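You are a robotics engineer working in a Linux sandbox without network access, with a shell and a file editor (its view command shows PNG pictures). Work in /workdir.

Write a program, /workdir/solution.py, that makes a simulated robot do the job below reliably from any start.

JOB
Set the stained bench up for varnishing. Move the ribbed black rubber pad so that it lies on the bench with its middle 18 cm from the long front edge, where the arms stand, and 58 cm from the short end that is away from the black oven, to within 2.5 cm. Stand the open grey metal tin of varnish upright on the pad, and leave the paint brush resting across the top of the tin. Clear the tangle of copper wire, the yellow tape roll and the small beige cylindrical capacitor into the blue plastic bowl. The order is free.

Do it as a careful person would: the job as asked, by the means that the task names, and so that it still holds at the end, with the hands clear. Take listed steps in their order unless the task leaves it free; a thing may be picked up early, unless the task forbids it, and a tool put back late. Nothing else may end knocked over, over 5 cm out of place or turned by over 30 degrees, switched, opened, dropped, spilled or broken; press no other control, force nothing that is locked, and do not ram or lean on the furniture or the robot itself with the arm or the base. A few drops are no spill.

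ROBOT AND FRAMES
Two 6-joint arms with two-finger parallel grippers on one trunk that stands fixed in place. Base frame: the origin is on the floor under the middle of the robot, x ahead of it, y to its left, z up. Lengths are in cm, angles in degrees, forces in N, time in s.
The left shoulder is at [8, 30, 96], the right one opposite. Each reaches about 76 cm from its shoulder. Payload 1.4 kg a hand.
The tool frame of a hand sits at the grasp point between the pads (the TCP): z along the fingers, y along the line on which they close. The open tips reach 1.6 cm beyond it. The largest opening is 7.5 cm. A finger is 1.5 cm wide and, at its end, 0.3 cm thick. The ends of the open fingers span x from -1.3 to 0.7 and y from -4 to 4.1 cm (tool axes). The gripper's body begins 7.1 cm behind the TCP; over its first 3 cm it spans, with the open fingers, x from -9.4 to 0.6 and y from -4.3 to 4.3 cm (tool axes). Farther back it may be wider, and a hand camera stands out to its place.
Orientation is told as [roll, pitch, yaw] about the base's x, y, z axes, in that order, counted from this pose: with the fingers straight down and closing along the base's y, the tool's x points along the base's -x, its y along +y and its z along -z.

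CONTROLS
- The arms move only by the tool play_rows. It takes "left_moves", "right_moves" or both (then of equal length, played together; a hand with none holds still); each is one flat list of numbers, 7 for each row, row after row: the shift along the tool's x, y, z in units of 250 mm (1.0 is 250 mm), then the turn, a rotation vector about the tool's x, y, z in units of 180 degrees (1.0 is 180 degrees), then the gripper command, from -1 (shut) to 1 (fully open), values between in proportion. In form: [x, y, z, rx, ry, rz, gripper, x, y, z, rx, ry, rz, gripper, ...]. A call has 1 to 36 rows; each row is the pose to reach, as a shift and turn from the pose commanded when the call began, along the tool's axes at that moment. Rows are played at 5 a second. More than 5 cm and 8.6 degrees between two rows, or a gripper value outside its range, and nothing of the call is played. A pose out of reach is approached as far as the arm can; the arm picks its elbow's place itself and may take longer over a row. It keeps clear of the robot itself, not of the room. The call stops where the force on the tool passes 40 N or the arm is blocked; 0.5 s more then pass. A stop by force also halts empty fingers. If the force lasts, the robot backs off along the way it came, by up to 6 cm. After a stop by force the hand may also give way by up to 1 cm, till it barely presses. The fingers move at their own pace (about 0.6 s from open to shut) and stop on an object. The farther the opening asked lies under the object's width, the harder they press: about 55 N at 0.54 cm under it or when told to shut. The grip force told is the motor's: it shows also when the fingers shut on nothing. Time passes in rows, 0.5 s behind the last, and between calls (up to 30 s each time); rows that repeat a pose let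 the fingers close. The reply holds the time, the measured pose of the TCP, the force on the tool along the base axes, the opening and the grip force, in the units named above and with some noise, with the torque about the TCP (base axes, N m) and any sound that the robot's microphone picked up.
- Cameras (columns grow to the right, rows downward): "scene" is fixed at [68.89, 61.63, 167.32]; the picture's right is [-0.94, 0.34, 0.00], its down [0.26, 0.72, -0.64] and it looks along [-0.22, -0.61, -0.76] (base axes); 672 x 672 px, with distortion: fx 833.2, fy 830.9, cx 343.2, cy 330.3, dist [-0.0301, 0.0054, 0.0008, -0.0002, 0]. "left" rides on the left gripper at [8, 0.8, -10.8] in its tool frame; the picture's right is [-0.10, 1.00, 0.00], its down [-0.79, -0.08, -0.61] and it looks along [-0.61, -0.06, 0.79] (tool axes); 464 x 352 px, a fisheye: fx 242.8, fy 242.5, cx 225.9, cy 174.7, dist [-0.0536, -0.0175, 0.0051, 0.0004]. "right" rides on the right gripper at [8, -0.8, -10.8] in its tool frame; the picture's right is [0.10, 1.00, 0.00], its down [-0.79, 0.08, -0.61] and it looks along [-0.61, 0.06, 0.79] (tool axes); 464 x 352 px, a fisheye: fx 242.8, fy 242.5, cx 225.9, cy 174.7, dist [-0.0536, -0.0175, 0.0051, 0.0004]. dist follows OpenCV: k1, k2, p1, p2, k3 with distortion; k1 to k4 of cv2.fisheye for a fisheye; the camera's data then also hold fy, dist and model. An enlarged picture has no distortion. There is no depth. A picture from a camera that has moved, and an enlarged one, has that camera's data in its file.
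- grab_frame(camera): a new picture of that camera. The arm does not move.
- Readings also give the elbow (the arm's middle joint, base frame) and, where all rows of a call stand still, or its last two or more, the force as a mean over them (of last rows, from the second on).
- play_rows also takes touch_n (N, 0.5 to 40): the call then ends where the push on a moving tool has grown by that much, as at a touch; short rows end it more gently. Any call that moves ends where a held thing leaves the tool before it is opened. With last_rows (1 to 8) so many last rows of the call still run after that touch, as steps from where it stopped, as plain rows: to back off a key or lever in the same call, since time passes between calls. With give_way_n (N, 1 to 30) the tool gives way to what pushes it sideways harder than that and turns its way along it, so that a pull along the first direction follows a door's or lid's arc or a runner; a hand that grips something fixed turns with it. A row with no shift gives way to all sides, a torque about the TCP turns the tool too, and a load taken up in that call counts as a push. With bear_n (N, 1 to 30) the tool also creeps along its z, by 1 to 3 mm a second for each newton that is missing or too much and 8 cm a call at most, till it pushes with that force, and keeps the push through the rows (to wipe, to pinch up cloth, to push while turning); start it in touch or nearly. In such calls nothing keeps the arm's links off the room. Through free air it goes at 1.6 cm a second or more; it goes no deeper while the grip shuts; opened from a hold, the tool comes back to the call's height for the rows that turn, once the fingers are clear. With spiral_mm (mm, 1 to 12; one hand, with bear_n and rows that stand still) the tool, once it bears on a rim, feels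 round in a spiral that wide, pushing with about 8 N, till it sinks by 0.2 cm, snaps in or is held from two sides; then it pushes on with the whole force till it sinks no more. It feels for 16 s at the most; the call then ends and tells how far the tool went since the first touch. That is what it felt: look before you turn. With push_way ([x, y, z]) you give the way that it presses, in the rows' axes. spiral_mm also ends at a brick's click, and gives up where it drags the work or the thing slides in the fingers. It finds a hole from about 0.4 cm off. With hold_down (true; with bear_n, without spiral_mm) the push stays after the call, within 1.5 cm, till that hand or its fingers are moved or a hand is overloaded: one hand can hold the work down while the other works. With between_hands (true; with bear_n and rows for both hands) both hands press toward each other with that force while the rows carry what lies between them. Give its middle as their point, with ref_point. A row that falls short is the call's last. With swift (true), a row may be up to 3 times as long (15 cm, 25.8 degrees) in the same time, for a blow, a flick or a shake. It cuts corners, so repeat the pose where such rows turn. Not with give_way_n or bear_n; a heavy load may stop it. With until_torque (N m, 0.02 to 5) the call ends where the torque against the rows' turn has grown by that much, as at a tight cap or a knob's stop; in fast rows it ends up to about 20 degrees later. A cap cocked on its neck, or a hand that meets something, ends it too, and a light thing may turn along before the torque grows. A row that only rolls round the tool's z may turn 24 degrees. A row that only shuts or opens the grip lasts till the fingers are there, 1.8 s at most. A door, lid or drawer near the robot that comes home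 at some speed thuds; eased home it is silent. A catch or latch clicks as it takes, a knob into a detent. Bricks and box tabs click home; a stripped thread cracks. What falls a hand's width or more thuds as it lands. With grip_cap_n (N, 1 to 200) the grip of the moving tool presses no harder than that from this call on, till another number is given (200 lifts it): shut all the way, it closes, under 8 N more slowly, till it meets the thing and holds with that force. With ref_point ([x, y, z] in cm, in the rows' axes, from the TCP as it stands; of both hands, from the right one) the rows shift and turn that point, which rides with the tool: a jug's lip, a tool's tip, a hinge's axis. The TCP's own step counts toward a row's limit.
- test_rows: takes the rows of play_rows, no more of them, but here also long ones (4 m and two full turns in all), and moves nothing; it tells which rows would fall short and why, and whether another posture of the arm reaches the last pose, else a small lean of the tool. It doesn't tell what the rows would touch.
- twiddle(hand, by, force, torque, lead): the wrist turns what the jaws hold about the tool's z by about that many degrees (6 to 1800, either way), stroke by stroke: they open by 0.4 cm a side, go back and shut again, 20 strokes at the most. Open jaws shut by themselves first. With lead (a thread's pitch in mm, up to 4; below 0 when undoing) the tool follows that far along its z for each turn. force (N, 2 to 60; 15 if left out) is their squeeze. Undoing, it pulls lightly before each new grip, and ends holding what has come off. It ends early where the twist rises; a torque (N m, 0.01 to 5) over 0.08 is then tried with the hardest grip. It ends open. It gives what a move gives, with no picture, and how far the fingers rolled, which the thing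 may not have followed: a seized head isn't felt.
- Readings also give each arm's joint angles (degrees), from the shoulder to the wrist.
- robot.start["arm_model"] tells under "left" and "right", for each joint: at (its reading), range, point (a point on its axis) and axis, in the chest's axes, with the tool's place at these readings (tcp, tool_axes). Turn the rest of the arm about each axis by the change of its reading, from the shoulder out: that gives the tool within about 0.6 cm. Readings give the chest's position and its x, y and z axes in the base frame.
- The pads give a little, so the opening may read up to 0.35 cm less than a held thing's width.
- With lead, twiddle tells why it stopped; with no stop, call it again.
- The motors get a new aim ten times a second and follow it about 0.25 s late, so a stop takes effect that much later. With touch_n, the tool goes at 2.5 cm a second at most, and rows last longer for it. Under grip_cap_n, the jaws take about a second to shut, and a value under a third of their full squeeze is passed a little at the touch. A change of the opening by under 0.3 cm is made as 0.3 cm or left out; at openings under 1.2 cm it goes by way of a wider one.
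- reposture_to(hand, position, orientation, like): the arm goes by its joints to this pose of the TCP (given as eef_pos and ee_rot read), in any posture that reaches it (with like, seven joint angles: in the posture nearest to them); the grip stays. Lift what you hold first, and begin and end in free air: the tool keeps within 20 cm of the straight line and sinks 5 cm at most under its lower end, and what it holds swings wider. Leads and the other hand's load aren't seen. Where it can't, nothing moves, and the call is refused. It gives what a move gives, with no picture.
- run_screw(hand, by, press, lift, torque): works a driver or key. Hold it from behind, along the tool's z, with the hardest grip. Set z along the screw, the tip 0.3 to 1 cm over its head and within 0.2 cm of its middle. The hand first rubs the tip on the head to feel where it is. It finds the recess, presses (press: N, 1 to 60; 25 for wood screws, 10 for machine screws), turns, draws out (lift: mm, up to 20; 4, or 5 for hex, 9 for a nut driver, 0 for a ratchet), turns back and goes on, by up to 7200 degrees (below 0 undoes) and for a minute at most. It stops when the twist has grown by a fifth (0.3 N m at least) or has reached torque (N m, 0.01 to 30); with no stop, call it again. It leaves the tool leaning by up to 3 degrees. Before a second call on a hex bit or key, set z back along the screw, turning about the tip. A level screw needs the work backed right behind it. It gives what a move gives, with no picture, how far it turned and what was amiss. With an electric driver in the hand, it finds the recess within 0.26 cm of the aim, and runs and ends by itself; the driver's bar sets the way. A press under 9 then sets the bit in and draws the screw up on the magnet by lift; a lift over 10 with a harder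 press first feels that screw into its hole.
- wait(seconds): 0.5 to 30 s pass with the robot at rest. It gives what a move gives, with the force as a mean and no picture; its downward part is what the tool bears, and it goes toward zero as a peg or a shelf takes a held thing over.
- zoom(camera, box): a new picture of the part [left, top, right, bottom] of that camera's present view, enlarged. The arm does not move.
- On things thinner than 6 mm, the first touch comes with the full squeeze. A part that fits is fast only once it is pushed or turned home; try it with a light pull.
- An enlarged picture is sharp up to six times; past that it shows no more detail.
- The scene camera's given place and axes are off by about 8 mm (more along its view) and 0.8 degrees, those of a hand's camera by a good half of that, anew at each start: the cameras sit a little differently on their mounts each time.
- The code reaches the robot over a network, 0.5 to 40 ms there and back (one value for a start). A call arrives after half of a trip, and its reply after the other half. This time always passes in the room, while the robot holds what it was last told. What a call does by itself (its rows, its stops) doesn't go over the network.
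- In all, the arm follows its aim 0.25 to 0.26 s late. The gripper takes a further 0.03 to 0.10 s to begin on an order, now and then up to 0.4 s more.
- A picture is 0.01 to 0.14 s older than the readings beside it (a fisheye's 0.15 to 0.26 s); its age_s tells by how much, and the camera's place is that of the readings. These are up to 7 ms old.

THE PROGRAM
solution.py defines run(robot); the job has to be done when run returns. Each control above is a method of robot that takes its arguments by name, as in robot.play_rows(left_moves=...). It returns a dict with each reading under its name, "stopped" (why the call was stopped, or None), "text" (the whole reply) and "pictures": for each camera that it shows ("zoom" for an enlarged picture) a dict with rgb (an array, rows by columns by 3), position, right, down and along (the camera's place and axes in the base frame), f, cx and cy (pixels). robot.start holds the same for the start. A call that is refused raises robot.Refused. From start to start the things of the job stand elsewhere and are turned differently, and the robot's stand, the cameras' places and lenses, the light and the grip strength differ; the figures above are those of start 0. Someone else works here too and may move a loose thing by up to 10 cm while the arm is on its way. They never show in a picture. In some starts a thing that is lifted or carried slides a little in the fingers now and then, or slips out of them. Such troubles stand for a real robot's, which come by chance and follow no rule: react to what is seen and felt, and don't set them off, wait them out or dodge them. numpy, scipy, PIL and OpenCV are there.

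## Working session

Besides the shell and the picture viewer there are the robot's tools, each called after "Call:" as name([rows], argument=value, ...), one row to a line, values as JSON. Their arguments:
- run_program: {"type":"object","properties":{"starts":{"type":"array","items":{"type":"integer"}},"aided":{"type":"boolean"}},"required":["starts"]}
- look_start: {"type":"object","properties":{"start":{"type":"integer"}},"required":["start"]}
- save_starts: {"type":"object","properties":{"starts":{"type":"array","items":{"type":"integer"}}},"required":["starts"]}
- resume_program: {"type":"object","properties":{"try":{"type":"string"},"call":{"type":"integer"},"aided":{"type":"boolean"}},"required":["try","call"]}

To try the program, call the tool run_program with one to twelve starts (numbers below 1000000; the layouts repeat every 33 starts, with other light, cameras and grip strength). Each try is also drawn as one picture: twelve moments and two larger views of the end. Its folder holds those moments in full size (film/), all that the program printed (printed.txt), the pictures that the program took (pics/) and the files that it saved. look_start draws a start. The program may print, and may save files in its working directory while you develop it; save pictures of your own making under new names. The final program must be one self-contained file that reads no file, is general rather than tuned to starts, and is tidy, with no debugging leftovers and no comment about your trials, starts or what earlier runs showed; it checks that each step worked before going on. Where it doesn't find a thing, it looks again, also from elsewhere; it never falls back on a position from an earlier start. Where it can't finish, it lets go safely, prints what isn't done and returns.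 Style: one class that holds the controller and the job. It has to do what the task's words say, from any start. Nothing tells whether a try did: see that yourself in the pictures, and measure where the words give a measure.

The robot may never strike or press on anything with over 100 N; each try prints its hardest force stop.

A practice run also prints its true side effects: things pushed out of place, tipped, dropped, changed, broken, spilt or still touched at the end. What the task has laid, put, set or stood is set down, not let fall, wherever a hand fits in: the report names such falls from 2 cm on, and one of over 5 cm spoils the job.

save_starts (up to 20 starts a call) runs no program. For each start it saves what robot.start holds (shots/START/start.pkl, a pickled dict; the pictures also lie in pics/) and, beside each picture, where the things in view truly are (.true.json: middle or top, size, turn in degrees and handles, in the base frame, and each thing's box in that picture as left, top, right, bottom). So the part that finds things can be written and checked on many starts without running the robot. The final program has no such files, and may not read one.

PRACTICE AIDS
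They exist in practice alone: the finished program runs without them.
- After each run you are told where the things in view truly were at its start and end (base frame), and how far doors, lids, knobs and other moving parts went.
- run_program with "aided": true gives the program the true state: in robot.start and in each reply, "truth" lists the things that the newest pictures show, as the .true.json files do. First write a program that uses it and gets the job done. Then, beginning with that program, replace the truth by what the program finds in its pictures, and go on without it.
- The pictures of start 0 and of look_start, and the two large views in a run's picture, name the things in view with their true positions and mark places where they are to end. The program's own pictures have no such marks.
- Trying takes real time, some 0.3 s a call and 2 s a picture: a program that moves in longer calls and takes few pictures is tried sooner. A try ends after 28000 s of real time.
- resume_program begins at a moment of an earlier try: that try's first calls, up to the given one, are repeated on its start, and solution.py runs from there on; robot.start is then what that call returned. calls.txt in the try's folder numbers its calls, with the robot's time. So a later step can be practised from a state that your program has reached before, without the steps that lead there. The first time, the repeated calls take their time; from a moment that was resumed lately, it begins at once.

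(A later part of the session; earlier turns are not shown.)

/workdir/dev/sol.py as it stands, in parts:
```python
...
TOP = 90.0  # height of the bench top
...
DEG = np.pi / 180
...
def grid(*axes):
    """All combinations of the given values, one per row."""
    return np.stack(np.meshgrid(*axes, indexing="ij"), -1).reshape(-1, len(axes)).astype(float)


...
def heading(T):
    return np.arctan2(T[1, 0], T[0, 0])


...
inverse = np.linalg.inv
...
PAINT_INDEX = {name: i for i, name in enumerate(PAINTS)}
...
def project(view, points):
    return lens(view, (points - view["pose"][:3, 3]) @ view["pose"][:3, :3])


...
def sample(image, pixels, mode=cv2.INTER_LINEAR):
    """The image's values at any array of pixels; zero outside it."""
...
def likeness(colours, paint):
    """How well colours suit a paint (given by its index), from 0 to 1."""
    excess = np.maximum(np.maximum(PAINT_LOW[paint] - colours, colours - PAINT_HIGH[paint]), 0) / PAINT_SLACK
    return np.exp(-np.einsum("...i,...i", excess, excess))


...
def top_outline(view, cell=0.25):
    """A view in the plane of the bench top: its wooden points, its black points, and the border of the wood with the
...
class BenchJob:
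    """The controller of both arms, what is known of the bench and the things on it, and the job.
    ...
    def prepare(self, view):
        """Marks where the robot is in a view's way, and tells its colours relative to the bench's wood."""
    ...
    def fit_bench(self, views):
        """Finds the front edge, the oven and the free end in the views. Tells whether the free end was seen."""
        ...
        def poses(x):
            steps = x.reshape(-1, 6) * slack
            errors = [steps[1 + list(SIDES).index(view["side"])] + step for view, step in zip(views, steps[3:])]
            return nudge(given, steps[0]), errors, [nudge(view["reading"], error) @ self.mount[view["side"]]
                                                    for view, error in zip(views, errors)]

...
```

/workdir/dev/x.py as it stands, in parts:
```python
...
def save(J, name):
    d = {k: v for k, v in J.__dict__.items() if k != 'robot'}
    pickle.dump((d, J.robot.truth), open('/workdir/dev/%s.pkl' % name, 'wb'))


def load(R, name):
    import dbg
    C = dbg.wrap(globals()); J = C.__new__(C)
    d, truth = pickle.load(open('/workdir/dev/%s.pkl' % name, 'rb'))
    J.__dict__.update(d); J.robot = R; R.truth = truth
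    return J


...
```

Call:
run_program(starts=[263,200,205,213,214,216,217,218], aided=true)

```text
start 263: the program ran to its end; ended at 510 s after 313 calls; force stops 0; side effects: none; picture: runs/026_start263/film.png
truly, at the start (base frame, cm): copper wire wad middle [34.1, 4.1, 90.5], turned 4.0 degrees; canopy blue top [51.8, 6.3, 90.4], turned 31.0 degrees; yellow tape roll middle [37.0, 27.4, 90.9], turned 172.0 degrees; spent capacitor middle [33.1, 22.2, 92.7], turned -97.0 degrees; rubber pad middle [70.8, 12.1, 90.7], turned 180.0 degrees; varnishing bench top top [62.3, 10.0, 90.0], turned -90.0 degrees; varnish tin middle [68.3, 39.1, 93.7], turned 61.0 degrees; paint brush middle [38.7, 39.6, 90.8], turned 10.0 degrees; drying oven timer dial middle [47.3, -59.1, 106.6], turned to 0.0 degrees (shut 0.0, open 270.0); drying oven door middle [48.8, -32.1, 114.4], turned to -0.0 degrees (shut 0.0, open 88.0); blue fan canopy middle [51.8, 6.3, 94.0], turned 31.0 degrees; left varnishing bench drawer middle [49.6, 42.9, 77.8], slid to 0.0 (shut 0.0, open 41.5); right varnishing bench drawer middle [49.6, -22.9, 77.8], slid to 0.0 (shut 0.0, open 41.5)
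truly, at the end (base frame, cm): copper wire wad middle [52.7, 9.6, 90.9], turned -18.0 degrees; canopy blue top [51.8, 6.3, 90.4], turned 31.0 degrees; yellow tape roll middle [54.3, 5.3, 91.3], turned 87.0 degrees; spent capacitor middle [50.4, 4.1, 93.1], turned -99.0 degrees; rubber pad middle [48.7, 25.9, 90.7], turned 171.0 degrees; varnishing bench top top [62.3, 10.0, 90.0], turned -90.0 degrees; varnish tin middle [49.6, 25.5, 95.1], turned 56.0 degrees; paint brush middle [48.2, 25.1, 99.6], turned 11.0 degrees; drying oven timer dial middle [47.3, -59.1, 106.6], turned to 0.0 degrees (shut 0.0, open 270.0)
truly, parts that move: drying oven timer dial turns from 0 (shut) to 270 (open) degrees: 0 at the start, 0 to 0 on the way, 0 at the end; drying oven door turns from 0 (shut) to 88 (open) degrees: -0 at the start, -0 to -0 on the way, -0 at the end; left varnishing bench drawer slides from 0 (shut) to 415 (open) mm: 0 at the start, 0 to 0 on the way, 0 at the end; right varnishing bench drawer slides from 0 (shut) to 415 (open) mm: 0 at the start, 0 to 0 on the way, 0 at the end
The bench is set up for varnishing.
cpu 126 calls 314

start 200: the program ran to its end; ended at 573 s after 393 calls; force stops 0; side effects: none; picture: runs/026_start200/film.png
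truly, at the start (base frame, cm): copper wire wad middle [52.2, -4.7, 90.5], turned 101.0 degrees; yellow tape roll middle [36.6, -10.3, 90.9], turned 175.0 degrees; spent capacitor middle [39.6, 9.5, 92.7], turned -132.0 degrees; rubber pad middle [79.5, 5.2, 90.7], turned 180.0 degrees; varnishing bench top top [67.3, -15.0, 90.0], turned -90.0 degrees; varnish tin middle [50.4, 6.0, 93.7], turned -96.0 degrees; paint brush middle [46.2, 33.3, 90.8], turned -150.0 degrees; blue fan canopy middle [47.6, -23.9, 94.0], turned 114.0 degrees; cotton rag middle [51.7, 45.2, 90.1], its own corners [[63.0, 36.3, 90.1], [60.8, 55.9, 90.1], [41.1, 53.8, 90.1], [43.3, 34.2, 90.1]], 100% lying open; left varnishing bench drawer middle [54.6, 17.9, 77.8], slid to 0.0 (shut 0.0, open 41.5); right varnishing bench drawer middle [54.6, -47.9, 77.8], slid to 0.0 (shut 0.0, open 41.5)
truly, at the end (base frame, cm): yellow tape roll middle [50.8, -23.4, 92.0], turned 18.0 degrees; spent capacitor middle [45.7, -21.4, 93.1], turned 173.0 degrees; rubber pad middle [53.1, 2.1, 90.7], turned 179.0 degrees; varnishing bench top top [67.3, -15.0, 90.0], turned -90.0 degrees; varnish tin middle [52.7, 2.5, 95.1], turned -86.0 degrees; paint brush middle [54.5, 1.7, 99.6], turned 163.0 degrees
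truly, parts that move: left varnishing bench drawer slides from 0 (shut) to 415 (open) mm: 0 at the start, 0 to 0 on the way, 0 at the end; right varnishing bench drawer slides from 0 (shut) to 415 (open) mm: 0 at the start, 0 to 0 on the way, 0 at the end; drying oven door turns from 0 (shut) to 88 (open) degrees: -0 at the start, -0 to -0 on the way, -0 at the end
#73 Setback: the right arm stopped: stopped in row 1 (right hand): the held thing left the tool; the commanded#264 Setback: the left arm stopped: row 1 (row 1: the arm can't take that pose from this posture; short by 0.0#372 Setback: the left arm stopped: row 1 (row 1: the arm can't take that pose from this posture; short by 0.0The bench is set up for varnishing.
cpu 109 calls 394

start 205: the program ran to its end; ended at 440 s after 280 calls; force stops 0; side effects: none; picture: runs/026_start205/film.png
truly, at the start (base frame, cm): copper wire wad middle [41.5, -40.6, 90.5], turned 77.0 degrees; canopy blue top [58.9, -40.6, 90.4], turned 156.0 degrees; yellow tape roll middle [44.9, -15.9, 90.9], turned 90.0 degrees; spent capacitor middle [55.5, -14.9, 92.7], turned -138.0 degrees; rubber pad middle [79.0, -20.3, 90.7], turned 180.0 degrees; varnishing bench top top [67.3, -30.0, 90.0], turned -90.0 degrees; varnish tin middle [73.5, 3.4, 93.7], turned 104.0 degrees; paint brush middle [45.5, 13.7, 90.8], turned -152.0 degrees; cotton rag middle [51.7, 30.2, 90.1], its own corners [[63.0, 21.3, 90.1], [60.8, 40.9, 90.1], [41.1, 38.8, 90.1], [43.3, 19.2, 90.1]], 100% lying open; right varnishing bench drawer middle [54.6, -62.9, 77.8], slid to 0.0 (shut 0.0, open 41.5); blue fan canopy middle [58.9, -40.6, 94.0], turned 156.0 degrees; left varnishing bench drawer middle [54.6, 2.9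, 77.8], slid to 0.0 (shut 0.0, open 41.5); drying oven door middle [53.8, -72.1, 114.4], turned to -0.0 degrees (shut 0.0, open 88.0)
truly, at the end (base frame, cm): copper wire wad middle [61.8, -41.6, 90.9], turned -39.0 degrees; canopy blue top [58.9, -40.6, 90.4], turned 156.0 degrees; yellow tape roll middle [60.9, -40.7, 92.0], turned 92.0 degrees; spent capacitor middle [57.9, -43.5, 93.1], turned -156.0 degrees; rubber pad middle [52.9, -12.5, 90.7], turned -180.0 degrees; varnishing bench top top [67.3, -30.0, 90.0], turned -90.0 degrees; varnish tin middle [52.0, -13.5, 95.1], turned 88.0 degrees; paint brush middle [53.8, -12.6, 99.6], turned -152.0 degrees
truly, parts that move: right varnishing bench drawer slides from 0 (shut) to 415 (open) mm: 0 at the start, 0 to 0 on the way, 0 at the end; left varnishing bench drawer slides from 0 (shut) to 415 (open) mm: 0 at the start, 0 to 0 on the way, 0 at the end; drying oven door turns from 0 (shut) to 88 (open) degrees: -0 at the start, -0 to -0 on the way, -0 at the end
#179 Setback: no hand can take the tin to its place
The bench is set up for varnishing.
cpu 79 calls 281

start 213: the program ran to its end; ended at 466 s after 298 calls; force stops 0; side effects: none; picture: runs/026_start213/film.png
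truly, at the start (base frame, cm): copper wire wad middle [44.7, -9.0, 90.5], turned -36.0 degrees; canopy blue top [48.7, -31.2, 90.4], turned 15.0 degrees; yellow tape roll middle [36.3, -5.8, 90.9], turned -56.0 degrees; spent capacitor middle [34.4, 13.5, 92.7], turned -28.0 degrees; rubber pad middle [71.0, -4.5, 90.7], turned 180.0 degrees; varnishing bench top top [62.3, -20.0, 90.0], turned -90.0 degrees; varnish tin middle [70.1, 13.8, 93.7], turned -28.0 degrees; paint brush middle [48.3, 28.4, 90.9], turned 59.0 degrees; cotton rag middle [46.7, 40.2, 90.1], its own corners [[58.0, 31.3, 90.1], [55.8, 50.9, 90.1], [36.1, 48.8, 90.1], [38.3, 29.2, 90.1]], 100% lying open; blue fan canopy middle [48.7, -31.2, 94.0], turned 15.0 degrees; drying oven door middle [48.8, -62.1, 114.4], turned to -0.0 degrees (shut 0.0, open 88.0); left varnishing bench drawer middle [49.6, 12.9, 77.8], slid to 0.0 (shut 0.0, open 41.5); right varnishing bench drawer middle [49.6, -52.9, 77.8], slid to 0.0 (shut 0.0, open 41.5)
truly, at the end (base frame, cm): yellow tape roll middle [49.7, -30.6, 92.0], turned -50.0 degrees; spent capacitor middle [47.1, -33.6, 93.1], turned -43.0 degrees; rubber pad middle [48.0, -3.0, 90.7], turned 180.0 degrees; varnishing bench top top [62.3, -20.0, 90.0], turned -90.0 degrees; varnish tin middle [48.0, -2.6, 95.1], turned -30.0 degrees; paint brush middle [46.3, -1.9, 99.6], turned -31.0 degrees; cotton rag middle [46.9, 39.7, 90.1], its own corners [[58.3, 31.0, 90.1], [55.8, 50.6, 90.1], [36.1, 47.9, 90.1], [39.0, 28.4, 90.1]], 100% lying open
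truly, parts that move: drying oven door turns from 0 (shut) to 88 (open) degrees: -0 at the start, -0 to -0 on the way, -0 at the end; left varnishing bench drawer slides from 0 (shut) to 415 (open) mm: 0 at the start, 0 to 0 on the way, 0 at the end; right varnishing bench drawer slides from 0 (shut) to 415 (open) mm: 0 at the start, 0 to 0 on the way, 0 at the end
The bench is set up for varnishing.
cpu 87 calls 299

start 214: the program ran to its end; ended at 580 s after 302 calls; force stops 0; side effects: none; picture: runs/026_start214/film.png
truly, at the start (base frame, cm): copper wire wad middle [35.3, -12.8, 90.5], turned 22.0 degrees; canopy blue top [61.6, -13.8, 90.4], turned 131.0 degrees; yellow tape roll middle [45.1, -0.7, 90.9], turned 57.0 degrees; spent capacitor middle [50.1, 13.4, 92.7], turned -53.0 degrees; rubber pad middle [59.1, 2.4, 90.7], turned 180.0 degrees; varnishing bench top top [62.3, -10.0, 90.0], turned -90.0 degrees; varnish tin middle [64.0, 20.4, 93.7], turned 134.0 degrees; paint brush middle [37.3, 26.1, 90.8], turned -59.0 degrees; drying oven door middle [48.8, -52.1, 114.4], turned to -0.0 degrees (shut 0.0, open 88.0); cotton rag middle [46.7, 50.2, 90.1], its own corners [[58.0, 41.3, 90.1], [55.8, 60.9, 90.1], [36.1, 58.8, 90.1], [38.3, 39.2, 90.1]], 100% lying open; left varnishing bench drawer middle [49.6, 22.9, 77.8], slid to 0.0 (shut 0.0, open 41.5); right varnishing bench drawer middle [49.6, -42.9, 77.8], slid to 0.0 (shut 0.0, open 41.5); drying oven timer dial middle [47.3, -79.1, 106.6], turned to 0.0 degrees (shut 0.0, open 270.0)
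truly, at the end (base frame, cm): copper wire wad middle [64.1, -13.3, 90.9], turned 8.0 degrees; canopy blue top [61.7, -13.8, 90.4], turned 131.0 degrees; yellow tape roll middle [63.3, -13.7, 92.0], turned 56.0 degrees; spent capacitor middle [59.5, -11.0, 93.1], turned -86.0 degrees; rubber pad middle [48.4, 5.4, 90.7], turned 178.0 degrees; varnish tin middle [48.6, 5.3, 95.1], turned 152.0 degrees; paint brush middle [47.3, 6.0, 99.6], turned -55.0 degrees; drying oven door middle [48.8, -52.1, 114.4], turned to -0.0 degrees (shut 0.0, open 88.0); cotton rag middle [46.7, 50.2, 90.1], its own corners [[58.0, 41.3, 90.1], [55.8, 60.9, 90.1], [36.1, 58.8, 90.1], [38.3, 39.2, 90.1]], 100% lying open
truly, parts that move: drying oven door turns from 0 (shut) to 88 (open) degrees: -0 at the start, -0 to -0 on the way, -0 at the end; left varnishing bench drawer slides from 0 (shut) to 415 (open) mm: 0 at the start, 0 to 0 on the way, 0 at the end; right varnishing bench drawer slides from 0 (shut) to 415 (open) mm: 0 at the start, 0 to 0 on the way, 0 at the end; drying oven timer dial turns from 0 (shut) to 270 (open) degrees: 0 at the start, 0 to 0 on the way, 0 at the end
The bench is set up for varnishing.
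cpu 216 calls 303

start 216: the program ran to its end; ended at 694 s after 450 calls; force stops 0; side effects: rubber pad was let fall 3 cm into its place; picture: runs/026_start216/film.png
truly, at the start (base frame, cm): copper wire wad middle [39.4, -51.8, 90.5], turned -110.0 degrees; canopy blue top [53.4, -50.2, 90.4], turned -107.0 degrees; yellow tape roll middle [47.5, -35.9, 90.9], turned 141.0 degrees; spent capacitor middle [51.0, -24.5, 92.7], turned 108.0 degrees; rubber pad middle [73.3, -40.4, 90.7], turned 180.0 degrees; varnishing bench top top [62.3, -50.0, 90.0], turned -90.0 degrees; varnish tin middle [67.5, -24.1, 93.7], turned 103.0 degrees; paint brush middle [59.1, -3.7, 90.8], turned 9.0 degrees; cotton rag middle [46.7, 10.2, 90.1], its own corners [[58.0, 1.3, 90.1], [55.8, 20.9, 90.1], [36.1, 18.8, 90.1], [38.3, -0.8, 90.1]], 100% lying open; blue fan canopy middle [53.4, -50.2, 94.0], turned -107.0 degrees
truly, at the end (base frame, cm): copper wire wad middle [55.4, -51.2, 90.9], turned 33.0 degrees; canopy blue top [52.1, -50.5, 90.4], turned -95.0 degrees; yellow tape roll middle [53.1, -50.6, 91.9], turned 170.0 degrees; spent capacitor middle [52.7, -47.0, 93.1], turned 101.0 degrees; rubber pad middle [47.2, -12.1, 90.7], turned -178.0 degrees; varnishing bench top top [62.3, -50.0, 90.0], turned -90.0 degrees; varnish tin middle [47.9, -11.8, 95.1], turned 99.0 degrees; paint brush middle [46.1, -11.6, 99.6], turned -5.0 degrees
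truly, parts that move: left varnishing bench drawer slides from 0 (shut) to 415 (open) mm: 0 at the start, 0 to 0 on the way, 0 at the end; drying oven door turns from 0 (shut) to 88 (open) degrees: -0 at the start, -0 to -0 on the way, -0 at the end
#216 Setback: the pad is not where it was
#278 Setback: the pad is not where it was
#315 Setback: no room to set the pad down
#315 Setback: no room to set the pad down
#387 Setback: the brush is not in the hand
The bench is set up for varnishing.
cpu 138 calls 451

start 217: the program ran to its end; ended at 555 s after 364 calls; force stops 0; side effects: none; picture: runs/026_start217/film.png
truly, at the start (base frame, cm): copper wire wad middle [38.9, -29.3, 90.5], turned 59.0 degrees; canopy blue top [51.4, -26.5, 90.4], turned 168.0 degrees; yellow tape roll middle [39.4, -6.9, 90.9], turned -17.0 degrees; spent capacitor middle [38.0, 10.7, 92.7], turned 157.0 degrees; rubber pad middle [70.1, -17.8, 90.7], turned 180.0 degrees; varnishing bench top top [62.3, -20.0, 90.0], turned -90.0 degrees; varnish tin middle [65.5, 6.7, 93.7], turned -67.0 degrees; paint brush middle [49.9, 29.6, 90.9], turned 142.0 degrees; cotton rag middle [46.7, 40.2, 90.1], its own corners [[58.0, 31.3, 90.1], [55.8, 50.9, 90.1], [36.1, 48.8, 90.1], [38.3, 29.2, 90.1]], 100% lying open; drying oven door middle [48.8, -62.1, 114.4], turned to -0.0 degrees (shut 0.0, open 88.0); blue fan canopy middle [51.4, -26.5, 94.0], turned 168.0 degrees; left varnishing bench drawer middle [49.6, 12.9, 77.8], slid to 0.0 (shut 0.0, open 41.5); right varnishing bench drawer middle [49.6, -52.9, 77.8], slid to 0.0 (shut 0.0, open 41.5)
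truly, at the end (base frame, cm): yellow tape roll middle [48.8, -29.0, 91.3], turned -176.0 degrees; spent capacitor middle [51.5, -25.0, 91.8], turned 164.0 degrees; rubber pad middle [48.2, -4.7, 90.7], turned 175.0 degrees; varnishing bench top top [62.3, -20.0, 90.0], turned -90.0 degrees; varnish tin middle [48.3, -4.9, 95.1], turned -63.0 degrees; paint brush middle [49.5, -6.1, 99.6], turned 142.0 degrees; drying oven door middle [48.8, -62.1, 114.4], turned to -0.0 degrees (shut 0.0, open 88.0)
truly, parts that move: drying oven door turns from 0 (shut) to 88 (open) degrees: -0 at the start, -0 to -0 on the way, -0 at the end; left varnishing bench drawer slides from 0 (shut) to 415 (open) mm: 0 at the start, 0 to 0 on the way, 0 at the end; right varnishing bench drawer slides from 0 (shut) to 415 (open) mm: 0 at the start, 0 to 0 on the way, 0 at the end
#134 Setback: the capacitor or its place is not in sight
#211 Setback: the pad has been moved
The bench is set up for varnishing.
cpu 103 calls 365

start 218: the program ran to its end; ended at 452 s after 268 calls; force stops 0; side effects: none; picture: runs/026_start218/film.png
truly, at the start (base frame, cm): copper wire wad middle [45.6, 6.3, 90.5], turned 5.0 degrees; canopy blue top [60.7, -7.5, 90.4], turned -177.0 degrees; yellow tape roll middle [45.6, -7.6, 90.9], turned -87.0 degrees; spent capacitor middle [38.6, 14.1, 92.7], turned -168.0 degrees; rubber pad middle [69.3, 11.8, 90.7], turned 180.0 degrees; varnishing bench top top [67.3, -5.0, 90.0], turned -90.0 degrees; varnish tin middle [69.3, 24.7, 93.7], turned 81.0 degrees; paint brush middle [44.4, 37.4, 90.8], turned 50.0 degrees; left varnishing bench drawer middle [54.6, 27.9, 77.8], slid to 0.0 (shut 0.0, open 41.5);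 right varnishing bench drawer middle [54.6, -37.9, 77.8], slid to 0.0 (shut 0.0, open 41.5); cotton rag middle [51.7, 55.2, 90.1], its own corners [[63.0, 46.3, 90.1], [60.8, 65.9, 90.1], [41.1, 63.8, 90.1], [43.3, 44.2, 90.1]], 100% lying open; blue fan canopy middle [60.7, -7.5, 94.0], turned -177.0 degrees; drying oven door middle [53.8, -47.1, 114.4], turned to -0.0 degrees (shut 0.0, open 88.0)
truly, at the end (base frame, cm): copper wire wad middle [62.1, -6.8, 90.9], turned 9.0 degrees; canopy blue top [60.7, -7.4, 90.4], turned -177.0 degrees; yellow tape roll middle [63.1, -7.6, 92.0], turned -72.0 degrees; spent capacitor middle [61.3, -4.2, 93.1], turned 161.0 degrees; rubber pad middle [53.5, 11.4, 90.7], turned 180.0 degrees; varnishing bench top top [67.3, -5.0, 90.0], turned -90.0 degrees; varnish tin middle [54.1, 11.4, 95.1], turned 84.0 degrees; paint brush middle [52.3, 11.8, 99.6], turned -15.0 degrees
truly, parts that move: left varnishing bench drawer slides from 0 (shut) to 415 (open) mm: 0 at the start, 0 to 0 on the way, 0 at the end; right varnishing bench drawer slides from 0 (shut) to 415 (open) mm: 0 at the start, 0 to 0 on the way, 0 at the end; drying oven door turns from 0 (shut) to 88 (open) degrees: -0 at the start, -0 to -0 on the way, -0 at the end; drying oven timer dial turns from 0 (shut) to 270 (open) degrees: 0 at the start, 0 to 0 on the way, 0 at the end; drying oven temperature dial turns from 0 (shut) to 270 (open) degrees: -0 at the start, -0 to -0 on the way, -0 at the end
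The bench is set up for varnishing.
cpu 103 calls 269
```

```bash
cd /workdir; grep "bench \(True\|False\)\|goal err\|NOT REG" runs/026_start216/out.txt | head -30; sed -n 1,30p runs/026_start216/out.txt | grep look; for r in 214 217 263 218 205 200 213; do echo $r $(grep -m1 "goal err" runs/026_start$r/out.txt); done; grep -n "def report" -A12 dev/dbg.py
```

```text
#3 bench False 1 front 0.7 end -90.2 ang 1.6 oven 182.0
#3 bench False 1 front 0.6 end -90.2 ang 1.6 oven 182.0
#16 bench False 1 front 0.8 end -90.1 ang 1.7 oven 181.7
#19 bench True 1 front 0.9 end -95.2 ang 1.6 oven 189.7
#22 bench True 1 front 0.7 end -95.1 ang 1.6 oven 189.6
#25 bench True 1 front 0.7 end -95.1 ang 1.6 oven 189.6
#30 bench True 1 front 0.7 end -95.1 ang 1.6 oven 189.6
#33 bench True 1 front 0.6 end -95.1 ang 1.5 oven 189.6
#33 bench True 1 front 0.5 end -95.1 ang 0.4 oven 189.6
goal err [-0.22 21.    0.  ] length 94.5
goal err [-0.22 21.    0.  ] length 94.5
goal err [-0.22 21.    0.  ] length 94.5
goal err [-0.22 21.    0.  ] length 94.5
goal err [-0.22 21.    0.  ] length 94.5
goal err [-0.22 21.    0.  ] length 94.5
#16 look right cam [ 44. -21. 123.] 127/128  err [-1.54  0.2   0.38] [-0.67  3.66  0.19]
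#19 look right cam [ 37. -57. 125.] 78/80  err [-0.6  -0.26 -0.03] [3.35 2.44 0.34]
#22 look right cam [ 43. -38. 123.] 72/74  err [-1.15 -0.09  0.27] [ 1.72  2.01 -0.95]
#25 look right cam [ 38.  -5. 126.] 83/88  err [-1.87  0.58  0.57] [-1.62  2.58 -1.01]
#30 look left cam [ 33.  -1. 126.] 116/124  err [-2.28  0.82  2.62] [ 2.72 -2.55  2.76]
#33 look left cam [ 46.  15. 119.] 144/160  err [-1.96  2.37  1.73] [ 3.84 -1.61  2.71]
214 goal err [ 0.01 -0.93 0. ] length 94.5
217 goal err [ 0.89 -0.39 0. ] length 94.5
263 goal err [ 0.51 -1.76 0. ] length 94.5
218 goal err [ 0.8 -1.1 0. ] length 94.5
205 goal err [-0.1 0.33 0. ] length 94.5
200 goal err [-0.11 -0.36 0. ] length 94.5
213 goal err [-0.1 -0.08 0. ] length 94.5
53:        def report(s):
54-            T=s.robot.truth
55-            if 'bench' in T:
56-                g=apply(T['bench'],np.array([[18,-58,0.]]))[0];print('goal err',s.goal()-g,'length %.1f'%s.length)
57-            for n in THINGS:
58-                if n not in s.things: print('  ',n,'cleared' if n in s.cleared else 'MISSING');continue
59-                sh,P=s.things[n]
60-                if n in T: print('  ',sh,(P-T[n])[:3,3],'%.0f'%((heading(P)-heading(T[n]))/DEG%360) if SHAPES[sh]['turns'] else '')
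61-        def fit_bench(s,views):
62-            r=super().fit_bench(views);T=s.robot.truth
63-            if 'bench' in T:
64-                d=inverse(T['bench'])@s.bench;print(s.n(),'bench',r,s.way,'front %.1f end %.1f ang %.1f oven %.1f'%(d[0,3]+50*np.sin(heading(d)),d[1,3],heading(d)/DEG,s.length-d[1,3]))
65-            return r
```

View /workdir/runs/026_start216/pics/000_scene.png

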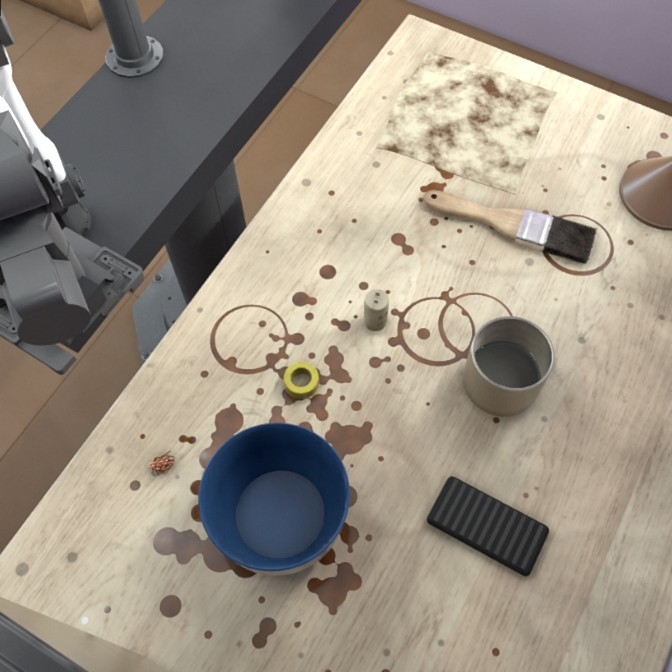

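Call:
save_starts(starts=[40,41,42,43,44,45,46,47,48,49,50,51,52,53,54,55,56,57,58,59])

```text
shots/40: start.pkl, pics/000_scene.true.json, pics/000_right.true.json, pics/000_left.true.json
shots/41: start.pkl, pics/000_scene.true.json, pics/000_right.true.json, pics/000_left.true.json
shots/42: start.pkl, pics/000_scene.true.json, pics/000_right.true.json, pics/000_left.true.json
shots/43: start.pkl, pics/000_scene.true.json, pics/000_right.true.json, pics/000_left.true.json
shots/44: start.pkl, pics/000_scene.true.json, pics/000_right.true.json, pics/000_left.true.json
shots/45: start.pkl, pics/000_scene.true.json, pics/000_right.true.json, pics/000_left.true.json
shots/46: start.pkl, pics/000_scene.true.json, pics/000_right.true.json, pics/000_left.true.json
shots/47: start.pkl, pics/000_scene.true.json, pics/000_right.true.json, pics/000_left.true.json
shots/48: start.pkl, pics/000_scene.true.json, pics/000_right.true.json, pics/000_left.true.json
shots/49: start.pkl, pics/000_scene.true.json, pics/000_right.true.json, pics/000_left.true.json
shots/50: start.pkl, pics/000_scene.true.json, pics/000_right.true.json, pics/000_left.true.json
shots/51: start.pkl, pics/000_scene.true.json, pics/000_right.true.json, pics/000_left.true.json
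shots/52: start.pkl, pics/000_scene.true.json, pics/000_right.true.json, pics/000_left.true.json
shots/53: start.pkl, pics/000_scene.true.json, pics/000_right.true.json, pics/000_left.true.json
shots/54: start.pkl, pics/000_scene.true.json, pics/000_right.true.json, pics/000_left.true.json
shots/55: start.pkl, pics/000_scene.true.json, pics/000_right.true.json, pics/000_left.true.json
shots/56: start.pkl, pics/000_scene.true.json, pics/000_right.true.json, pics/000_left.true.json
shots/57: start.pkl, pics/000_scene.true.json, pics/000_right.true.json, pics/000_left.true.json
shots/58: start.pkl, pics/000_scene.true.json, pics/000_right.true.json, pics/000_left.true.json
shots/59: start.pkl, pics/000_scene.true.json, pics/000_right.true.json, pics/000_left.true.json
```

Call:
save_starts(starts=[60,61,62,63,64,65,66,67,68,69,70,71,72,73,74,75,76,77,78,79])

```text
shots/60: start.pkl, pics/000_scene.true.json, pics/000_right.true.json, pics/000_left.true.json
shots/61: start.pkl, pics/000_scene.true.json, pics/000_right.true.json, pics/000_left.true.json
shots/62: start.pkl, pics/000_scene.true.json, pics/000_right.true.json, pics/000_left.true.json
shots/63: start.pkl, pics/000_scene.true.json, pics/000_right.true.json, pics/000_left.true.json
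shots/64: start.pkl, pics/000_scene.true.json, pics/000_right.true.json, pics/000_left.true.json
shots/65: start.pkl, pics/000_scene.true.json, pics/000_right.true.json, pics/000_left.true.json
shots/66: start.pkl, pics/000_scene.true.json, pics/000_right.true.json, pics/000_left.true.json
shots/67: start.pkl, pics/000_scene.true.json, pics/000_right.true.json, pics/000_left.true.json
shots/68: start.pkl, pics/000_scene.true.json, pics/000_right.true.json, pics/000_left.true.json
shots/69: start.pkl, pics/000_scene.true.json, pics/000_right.true.json, pics/000_left.true.json
shots/70: start.pkl, pics/000_scene.true.json, pics/000_right.true.json, pics/000_left.true.json
shots/71: start.pkl, pics/000_scene.true.json, pics/000_right.true.json, pics/000_left.true.json
shots/72: start.pkl, pics/000_scene.true.json, pics/000_right.true.json, pics/000_left.true.json
shots/73: start.pkl, pics/000_scene.true.json, pics/000_right.true.json, pics/000_left.true.json
shots/74: start.pkl, pics/000_scene.true.json, pics/000_right.true.json, pics/000_left.true.json
shots/75: start.pkl, pics/000_scene.true.json, pics/000_right.true.json, pics/000_left.true.json
shots/76: start.pkl, pics/000_scene.true.json, pics/000_right.true.json, pics/000_left.true.json
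shots/77: start.pkl, pics/000_scene.true.json, pics/000_right.true.json, pics/000_left.true.json
shots/78: start.pkl, pics/000_scene.true.json, pics/000_right.true.json, pics/000_left.true.json
shots/79: start.pkl, pics/000_scene.true.json, pics/000_right.true.json, pics/000_left.true.json
```

Call:
save_starts(starts=[80,81,82,83,84,85,86,87,88,89,90,91,92,93,94,95,96,97,98,216])

```text
shots/80: start.pkl, pics/000_scene.true.json, pics/000_right.true.json, pics/000_left.true.json
shots/81: start.pkl, pics/000_scene.true.json, pics/000_right.true.json, pics/000_left.true.json
shots/82: start.pkl, pics/000_scene.true.json, pics/000_right.true.json, pics/000_left.true.json
shots/83: start.pkl, pics/000_scene.true.json, pics/000_right.true.json, pics/000_left.true.json
shots/84: start.pkl, pics/000_scene.true.json, pics/000_right.true.json, pics/000_left.true.json
shots/85: start.pkl, pics/000_scene.true.json, pics/000_right.true.json, pics/000_left.true.json
shots/86: start.pkl, pics/000_scene.true.json, pics/000_right.true.json, pics/000_left.true.json
shots/87: start.pkl, pics/000_scene.true.json, pics/000_right.true.json, pics/000_left.true.json
shots/88: start.pkl, pics/000_scene.true.json, pics/000_right.true.json, pics/000_left.true.json
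shots/89: start.pkl, pics/000_scene.true.json, pics/000_right.true.json, pics/000_left.true.json
shots/90: start.pkl, pics/000_scene.true.json, pics/000_right.true.json, pics/000_left.true.json
shots/91: start.pkl, pics/000_scene.true.json, pics/000_right.true.json, pics/000_left.true.json
shots/92: start.pkl, pics/000_scene.true.json, pics/000_right.true.json, pics/000_left.true.json
shots/93: start.pkl, pics/000_scene.true.json, pics/000_right.true.json, pics/000_left.true.json
shots/94: start.pkl, pics/000_scene.true.json, pics/000_right.true.json, pics/000_left.true.json
shots/95: start.pkl, pics/000_scene.true.json, pics/000_right.true.json, pics/000_left.true.json
shots/96: start.pkl, pics/000_scene.true.json, pics/000_right.true.json, pics/000_left.true.json
shots/97: start.pkl, pics/000_scene.true.json, pics/000_right.true.json, pics/000_left.true.json
shots/98: start.pkl, pics/000_scene.true.json, pics/000_right.true.json, pics/000_left.true.json
shots/216: start.pkl, pics/000_scene.true.json, pics/000_right.true.json, pics/000_left.true.json
```

```bash
cd /workdir && cat > dev/t40.py <<'E'
import sys;sys.path.insert(0,'/workdir/dev')
import sol,pickle,json,tr,os,numpy as np
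from sol import *
class Rob: pass
def feats(J,scene):
    cell=0.5
    out=[]
    wood,dark,border,normals,behind=top_outline(scene)
    inward=J.bench[:2,0];axes=np.array([inward,[-inward[1],inward[0]]]);edge=np.array([J.bench[:2,3]@inward,0])
    wood,dark,b=wood@axes.T-edge,dark@axes.T-edge,border@axes.T-edge;nn=normals@axes.T
    strips=[wood[np.abs(wood[:,0]-d)<1,1] for d in range(24,56,2)]
    ends=np.array([(s.min(),s.max()) for s in strips if len(s)]);ends=np.percentile(ends[:,0],25),np.percentile(ends[:,1],75)
    for e,s in zip(ends,(-1,1)):
        zone=grid(np.arange(24,56,.5),e+s*np.arange(2,16,.5));P=np.c_[(zone+edge)@axes,np.full(len(zone),TOP)]
        px=project(scene,P);seen=sample(scene['free'],px,cv2.INTER_NEAREST)>0;c=sample(scene['colours'],px)
        blk=seen&(likeness(c,PAINT_INDEX['black'])>.5)
        corner=np.sum((b[:,0]>1)&(b[:,0]<14)&(np.abs(b[:,1]-e)<5)&(nn[:,1]*s>.8))
        out.append('%s seen %.2f dark %.2f L %5.2f corner %2d'%('OVEN' if s<0 else 'free',seen.mean(),blk.sum()/max(1,seen.sum()),np.median(c[seen,0]) if seen.any() else 0,corner))
    return out
for lay in range(33):
    for i in [lay,lay+33,lay+66]+[216]*(lay==18):
        r=Rob();r.start=pickle.load(open(f'/workdir/shots/{i}/start.pkl','rb'));J=BenchJob(r)
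        plain=J.cameras['scene'];scene=J.prepare(dict(plain));J.fit_bench([scene]);scene=J.prepare(scene);J.fit_bench([scene])
        f=feats(J,scene)
        if i==lay or J.way>0 or lay==18: print('%3d way %2d'%(i,J.way),' | '.join(f))
E
OMP_NUM_THREADS=1 python3 dev/t40.py
```

```text
  0 way -1 OVEN seen 0.79 dark 1.00 L -1.12 corner  0 | free seen 0.00 dark 0.00 L  0.12 corner  3
  1 way -1 OVEN seen 1.00 dark 0.88 L -1.22 corner  0 | free seen 0.02 dark 0.00 L -0.34 corner 54
  2 way -1 OVEN seen 1.00 dark 0.99 L -1.16 corner  0 | free seen 0.02 dark 0.00 L  0.04 corner  0
  3 way -1 OVEN seen 0.10 dark 0.00 L -0.10 corner  0 | free seen 0.00 dark 0.00 L  0.00 corner  0
  4 way -1 OVEN seen 0.56 dark 0.82 L -1.25 corner  0 | free seen 0.01 dark 0.00 L  0.07 corner 12Traceback (most recent call last):
  File "/workdir/dev/t40.py", line 23, in <module>
    plain=J.cameras['scene'];scene=J.prepare(dict(plain));J.fit_bench([scene]);scene=J.prepare(scene);J.fit_bench([scene])
                                                          ~~~~~~~~~~~^^^^^^^^^
  File "/workdir/dev/sol.py", line 1071, in fit_bench
    raise RuntimeError("the bench's top is not in view")
RuntimeError: the bench's top is not in view
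```

```bash
cd /workdir && python3 - <<'E'
import re
s=open('dev/t40.py').read()
s=s.replace("""        plain=J.cameras['scene'];scene=J.prepare(dict(plain));J.fit_bench([scene]);scene=J.prepare(scene);J.fit_bench([scene])
""","""        plain=J.cameras['scene'];scene=J.prepare(dict(plain))
        try: J.fit_bench([scene]);scene=J.prepare(scene);J.fit_bench([scene])
        except RuntimeError as e: print(i,e);continue
        T=tr.poses(json.load(open(f'/workdir/shots/{i}/pics/000_scene.true.json'))['things']).get('bench')
        d=inverse(T)@J.bench if T is not None else np.eye(4);bad=abs(heading(d))>4*DEG or abs(d[0,3])>5
        if bad: print(i,'BAD FRONT',d[:2,3],heading(d)/DEG)
""").replace("if i==lay or J.way>0 or lay==18:","if (i==lay and lay>4) or J.way>0 or lay==18:")
open('dev/t40.py','w').write(s)
E
OMP_NUM_THREADS=1 python3 dev/t40.py
```

```text
3 BAD FRONT [  7.62483853 -17.41571103] 32.100798588723535
36 BAD FRONT [  6.90012879 -17.69253306] 31.77289371862909
70 the bench's top is not in view
  5 way -1 OVEN seen 1.00 dark 0.93 L -1.22 corner  0 | free seen 0.00 dark 0.00 L  0.11 corner  0
  6 way -1 OVEN seen 0.61 dark 0.83 L -1.25 corner  0 | free seen 0.03 dark 0.00 L -0.04 corner  0
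  7 way -1 OVEN seen 1.00 dark 0.86 L -1.16 corner  0 | free seen 0.00 dark 0.00 L  0.00 corner  0
8 BAD FRONT [ 45.99874699 -44.33921623] -15.957255086250553
  8 way -1 OVEN seen 0.24 dark 1.00 L -1.53 corner  0 | free seen 0.93 dark 0.31 L -0.02 corner  0
74 the bench's top is not in view
  9 way -1 OVEN seen 1.00 dark 0.85 L -1.19 corner  0 | free seen 0.00 dark 0.00 L  0.00 corner  0
75 BAD FRONT [ 13.31136951 -16.70681482] 13.23583999908885
 10 way -1 OVEN seen 0.74 dark 0.53 L -0.93 corner  0 | free seen 0.41 dark 0.09 L -0.58 corner  0
 11 way -1 OVEN seen 1.00 dark 1.00 L -1.16 corner  0 | free seen 0.00 dark 0.00 L  0.00 corner 13
 12 way -1 OVEN seen 0.47 dark 1.00 L -0.88 corner 52 | free seen 0.33 dark 0.00 L -0.41 corner 57
78 BAD FRONT [-6.19345508 -6.43009052] 1.0377702493244634
 13 way -1 OVEN seen 0.66 dark 0.86 L -1.18 corner  0 | free seen 0.01 dark 0.00 L -0.06 corner 38
 14 way -1 OVEN seen 1.00 dark 0.99 L -1.23 corner  0 | free seen 0.00 dark 0.00 L  0.00 corner  0
 15 way -1 OVEN seen 0.32 dark 0.62 L -1.02 corner  0 | free seen 0.92 dark 0.11 L -0.37 corner  4
 16 way -1 OVEN seen 1.00 dark 0.65 L -0.97 corner  0 | free seen 0.78 dark 0.03 L -0.36 corner  0
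 17 way -1 OVEN seen 1.00 dark 0.80 L -1.23 corner  0 | free seen 0.00 dark 0.00 L  0.00 corner  0
 18 way -1 OVEN seen 0.50 dark 0.92 L -0.97 corner  0 | free seen 1.00 dark 0.20 L -0.52 corner 54
 51 way -1 OVEN seen 0.92 dark 0.98 L -0.98 corner  0 | free seen 1.00 dark 0.06 L -0.56 corner 53
 84 way -1 OVEN seen 1.00 dark 1.00 L -1.16 corner  0 | free seen 0.00 dark 0.00 L  0.00 corner  0
216 way  1 OVEN seen 0.01 dark 0.00 L -0.23 corner  0 | free seen 0.51 dark 0.00 L -0.39 corner 53
 19 way -1 OVEN seen 1.00 dark 0.98 L -1.25 corner  0 | free seen 0.00 dark 0.00 L  0.00 corner  0
 20 way -1 OVEN seen 1.00 dark 0.99 L -1.19 corner  0 | free seen 0.00 dark 0.00 L  0.00 corner  5
53 the bench's top is not in view
 21 way -1 OVEN seen 1.00 dark 0.70 L -1.25 corner  0 | free seen 0.00 dark 0.00 L  0.00 corner  0
 22 way -1 OVEN seen 0.92 dark 0.87 L -1.14 corner  0 | free seen 0.00 dark 0.00 L  0.00 corner  2
23 BAD FRONT [ -5.22574484 -15.92161011] 0.6170631217103311
 23 way -1 OVEN seen 1.00 dark 0.46 L -1.39 corner  0 | free seen 0.21 dark 0.00 L -0.24 corner  0
 24 way -1 OVEN seen 1.00 dark 0.84 L -1.25 corner  0 | free seen 0.00 dark 0.00 L -0.02 corner  0
 25 way -1 OVEN seen 1.00 dark 0.91 L -1.16 corner  2 | free seen 0.00 dark 0.00 L  0.19 corner  0
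 26 way -1 OVEN seen 1.00 dark 1.00 L -1.19 corner  0 | free seen 0.03 dark 0.09 L  0.01 corner  1
 27 way -1 OVEN seen 0.89 dark 0.71 L -1.26 corner  0 | free seen 0.00 dark 0.00 L  0.05 corner  0
 28 way -1 OVEN seen 1.00 dark 0.79 L -1.28 corner  0 | free seen 0.00 dark 0.00 L -0.14 corner  0
 29 way -1 OVEN seen 1.00 dark 0.94 L -1.16 corner  0 | free seen 0.00 dark 0.00 L  0.00 corner 10
 30 way -1 OVEN seen 0.92 dark 0.67 L -1.12 corner  0 | free seen 1.00 dark 0.11 L -0.46 corner  0
96 BAD FRONT [ 4.58813535 -0.45735544] -5.273223871712028
 31 way -1 OVEN seen 0.62 dark 0.74 L -1.18 corner  0 | free seen 0.00 dark 0.00 L  0.05 corner  0
64 BAD FRONT [-19.80067592 -31.99205758] 50.246723399315755
 32 way -1 OVEN seen 1.00 dark 1.00 L -1.10 corner  0 | free seen 0.01 dark 0.00 L  0.01 corner  0
```

```bash
cd /workdir && python3 - <<'E'
from PIL import Image,ImageDraw
import json
L=[70,74,75,78,53,96,64,36]
W=Image.new('RGB',(4*336,2*336))
for k,i in enumerate(L):
    im=Image.open(f'shots/{i}/pics/000_scene.png').convert('RGB').resize((336,336));ImageDraw.Draw(im).text((4,4),str(i),fill=(255,0,0));W.paste(im,(k%4*336,k//4*336))
W.save('dev/a.png')
import numpy as np
P=np.array([json.load(open(f'shots/{i}/pics/000_scene.json'))['position'] for i in range(99)])
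print(np.percentile(P,[0,10,50,90,100],axis=0).round())
print([ (i,P[i].round().tolist()) for i in L])
E
```

```text
[[-11. -91. 151.]
 [  9. -60. 157.]
 [ 58.  53. 172.]
 [ 77.  77. 189.]
 [ 88. 107. 224.]]
[(70, [25.0, -65.0, 151.0]), (74, [21.0, -55.0, 162.0]), (75, [38.0, 61.0, 162.0]), (78, [19.0, 52.0, 174.0]), (53, [32.0, -62.0, 159.0]), (96, [23.0, -56.0, 165.0]), (64, [3.0, 46.0, 173.0]), (36, [34.0, 73.0, 159.0])]
```

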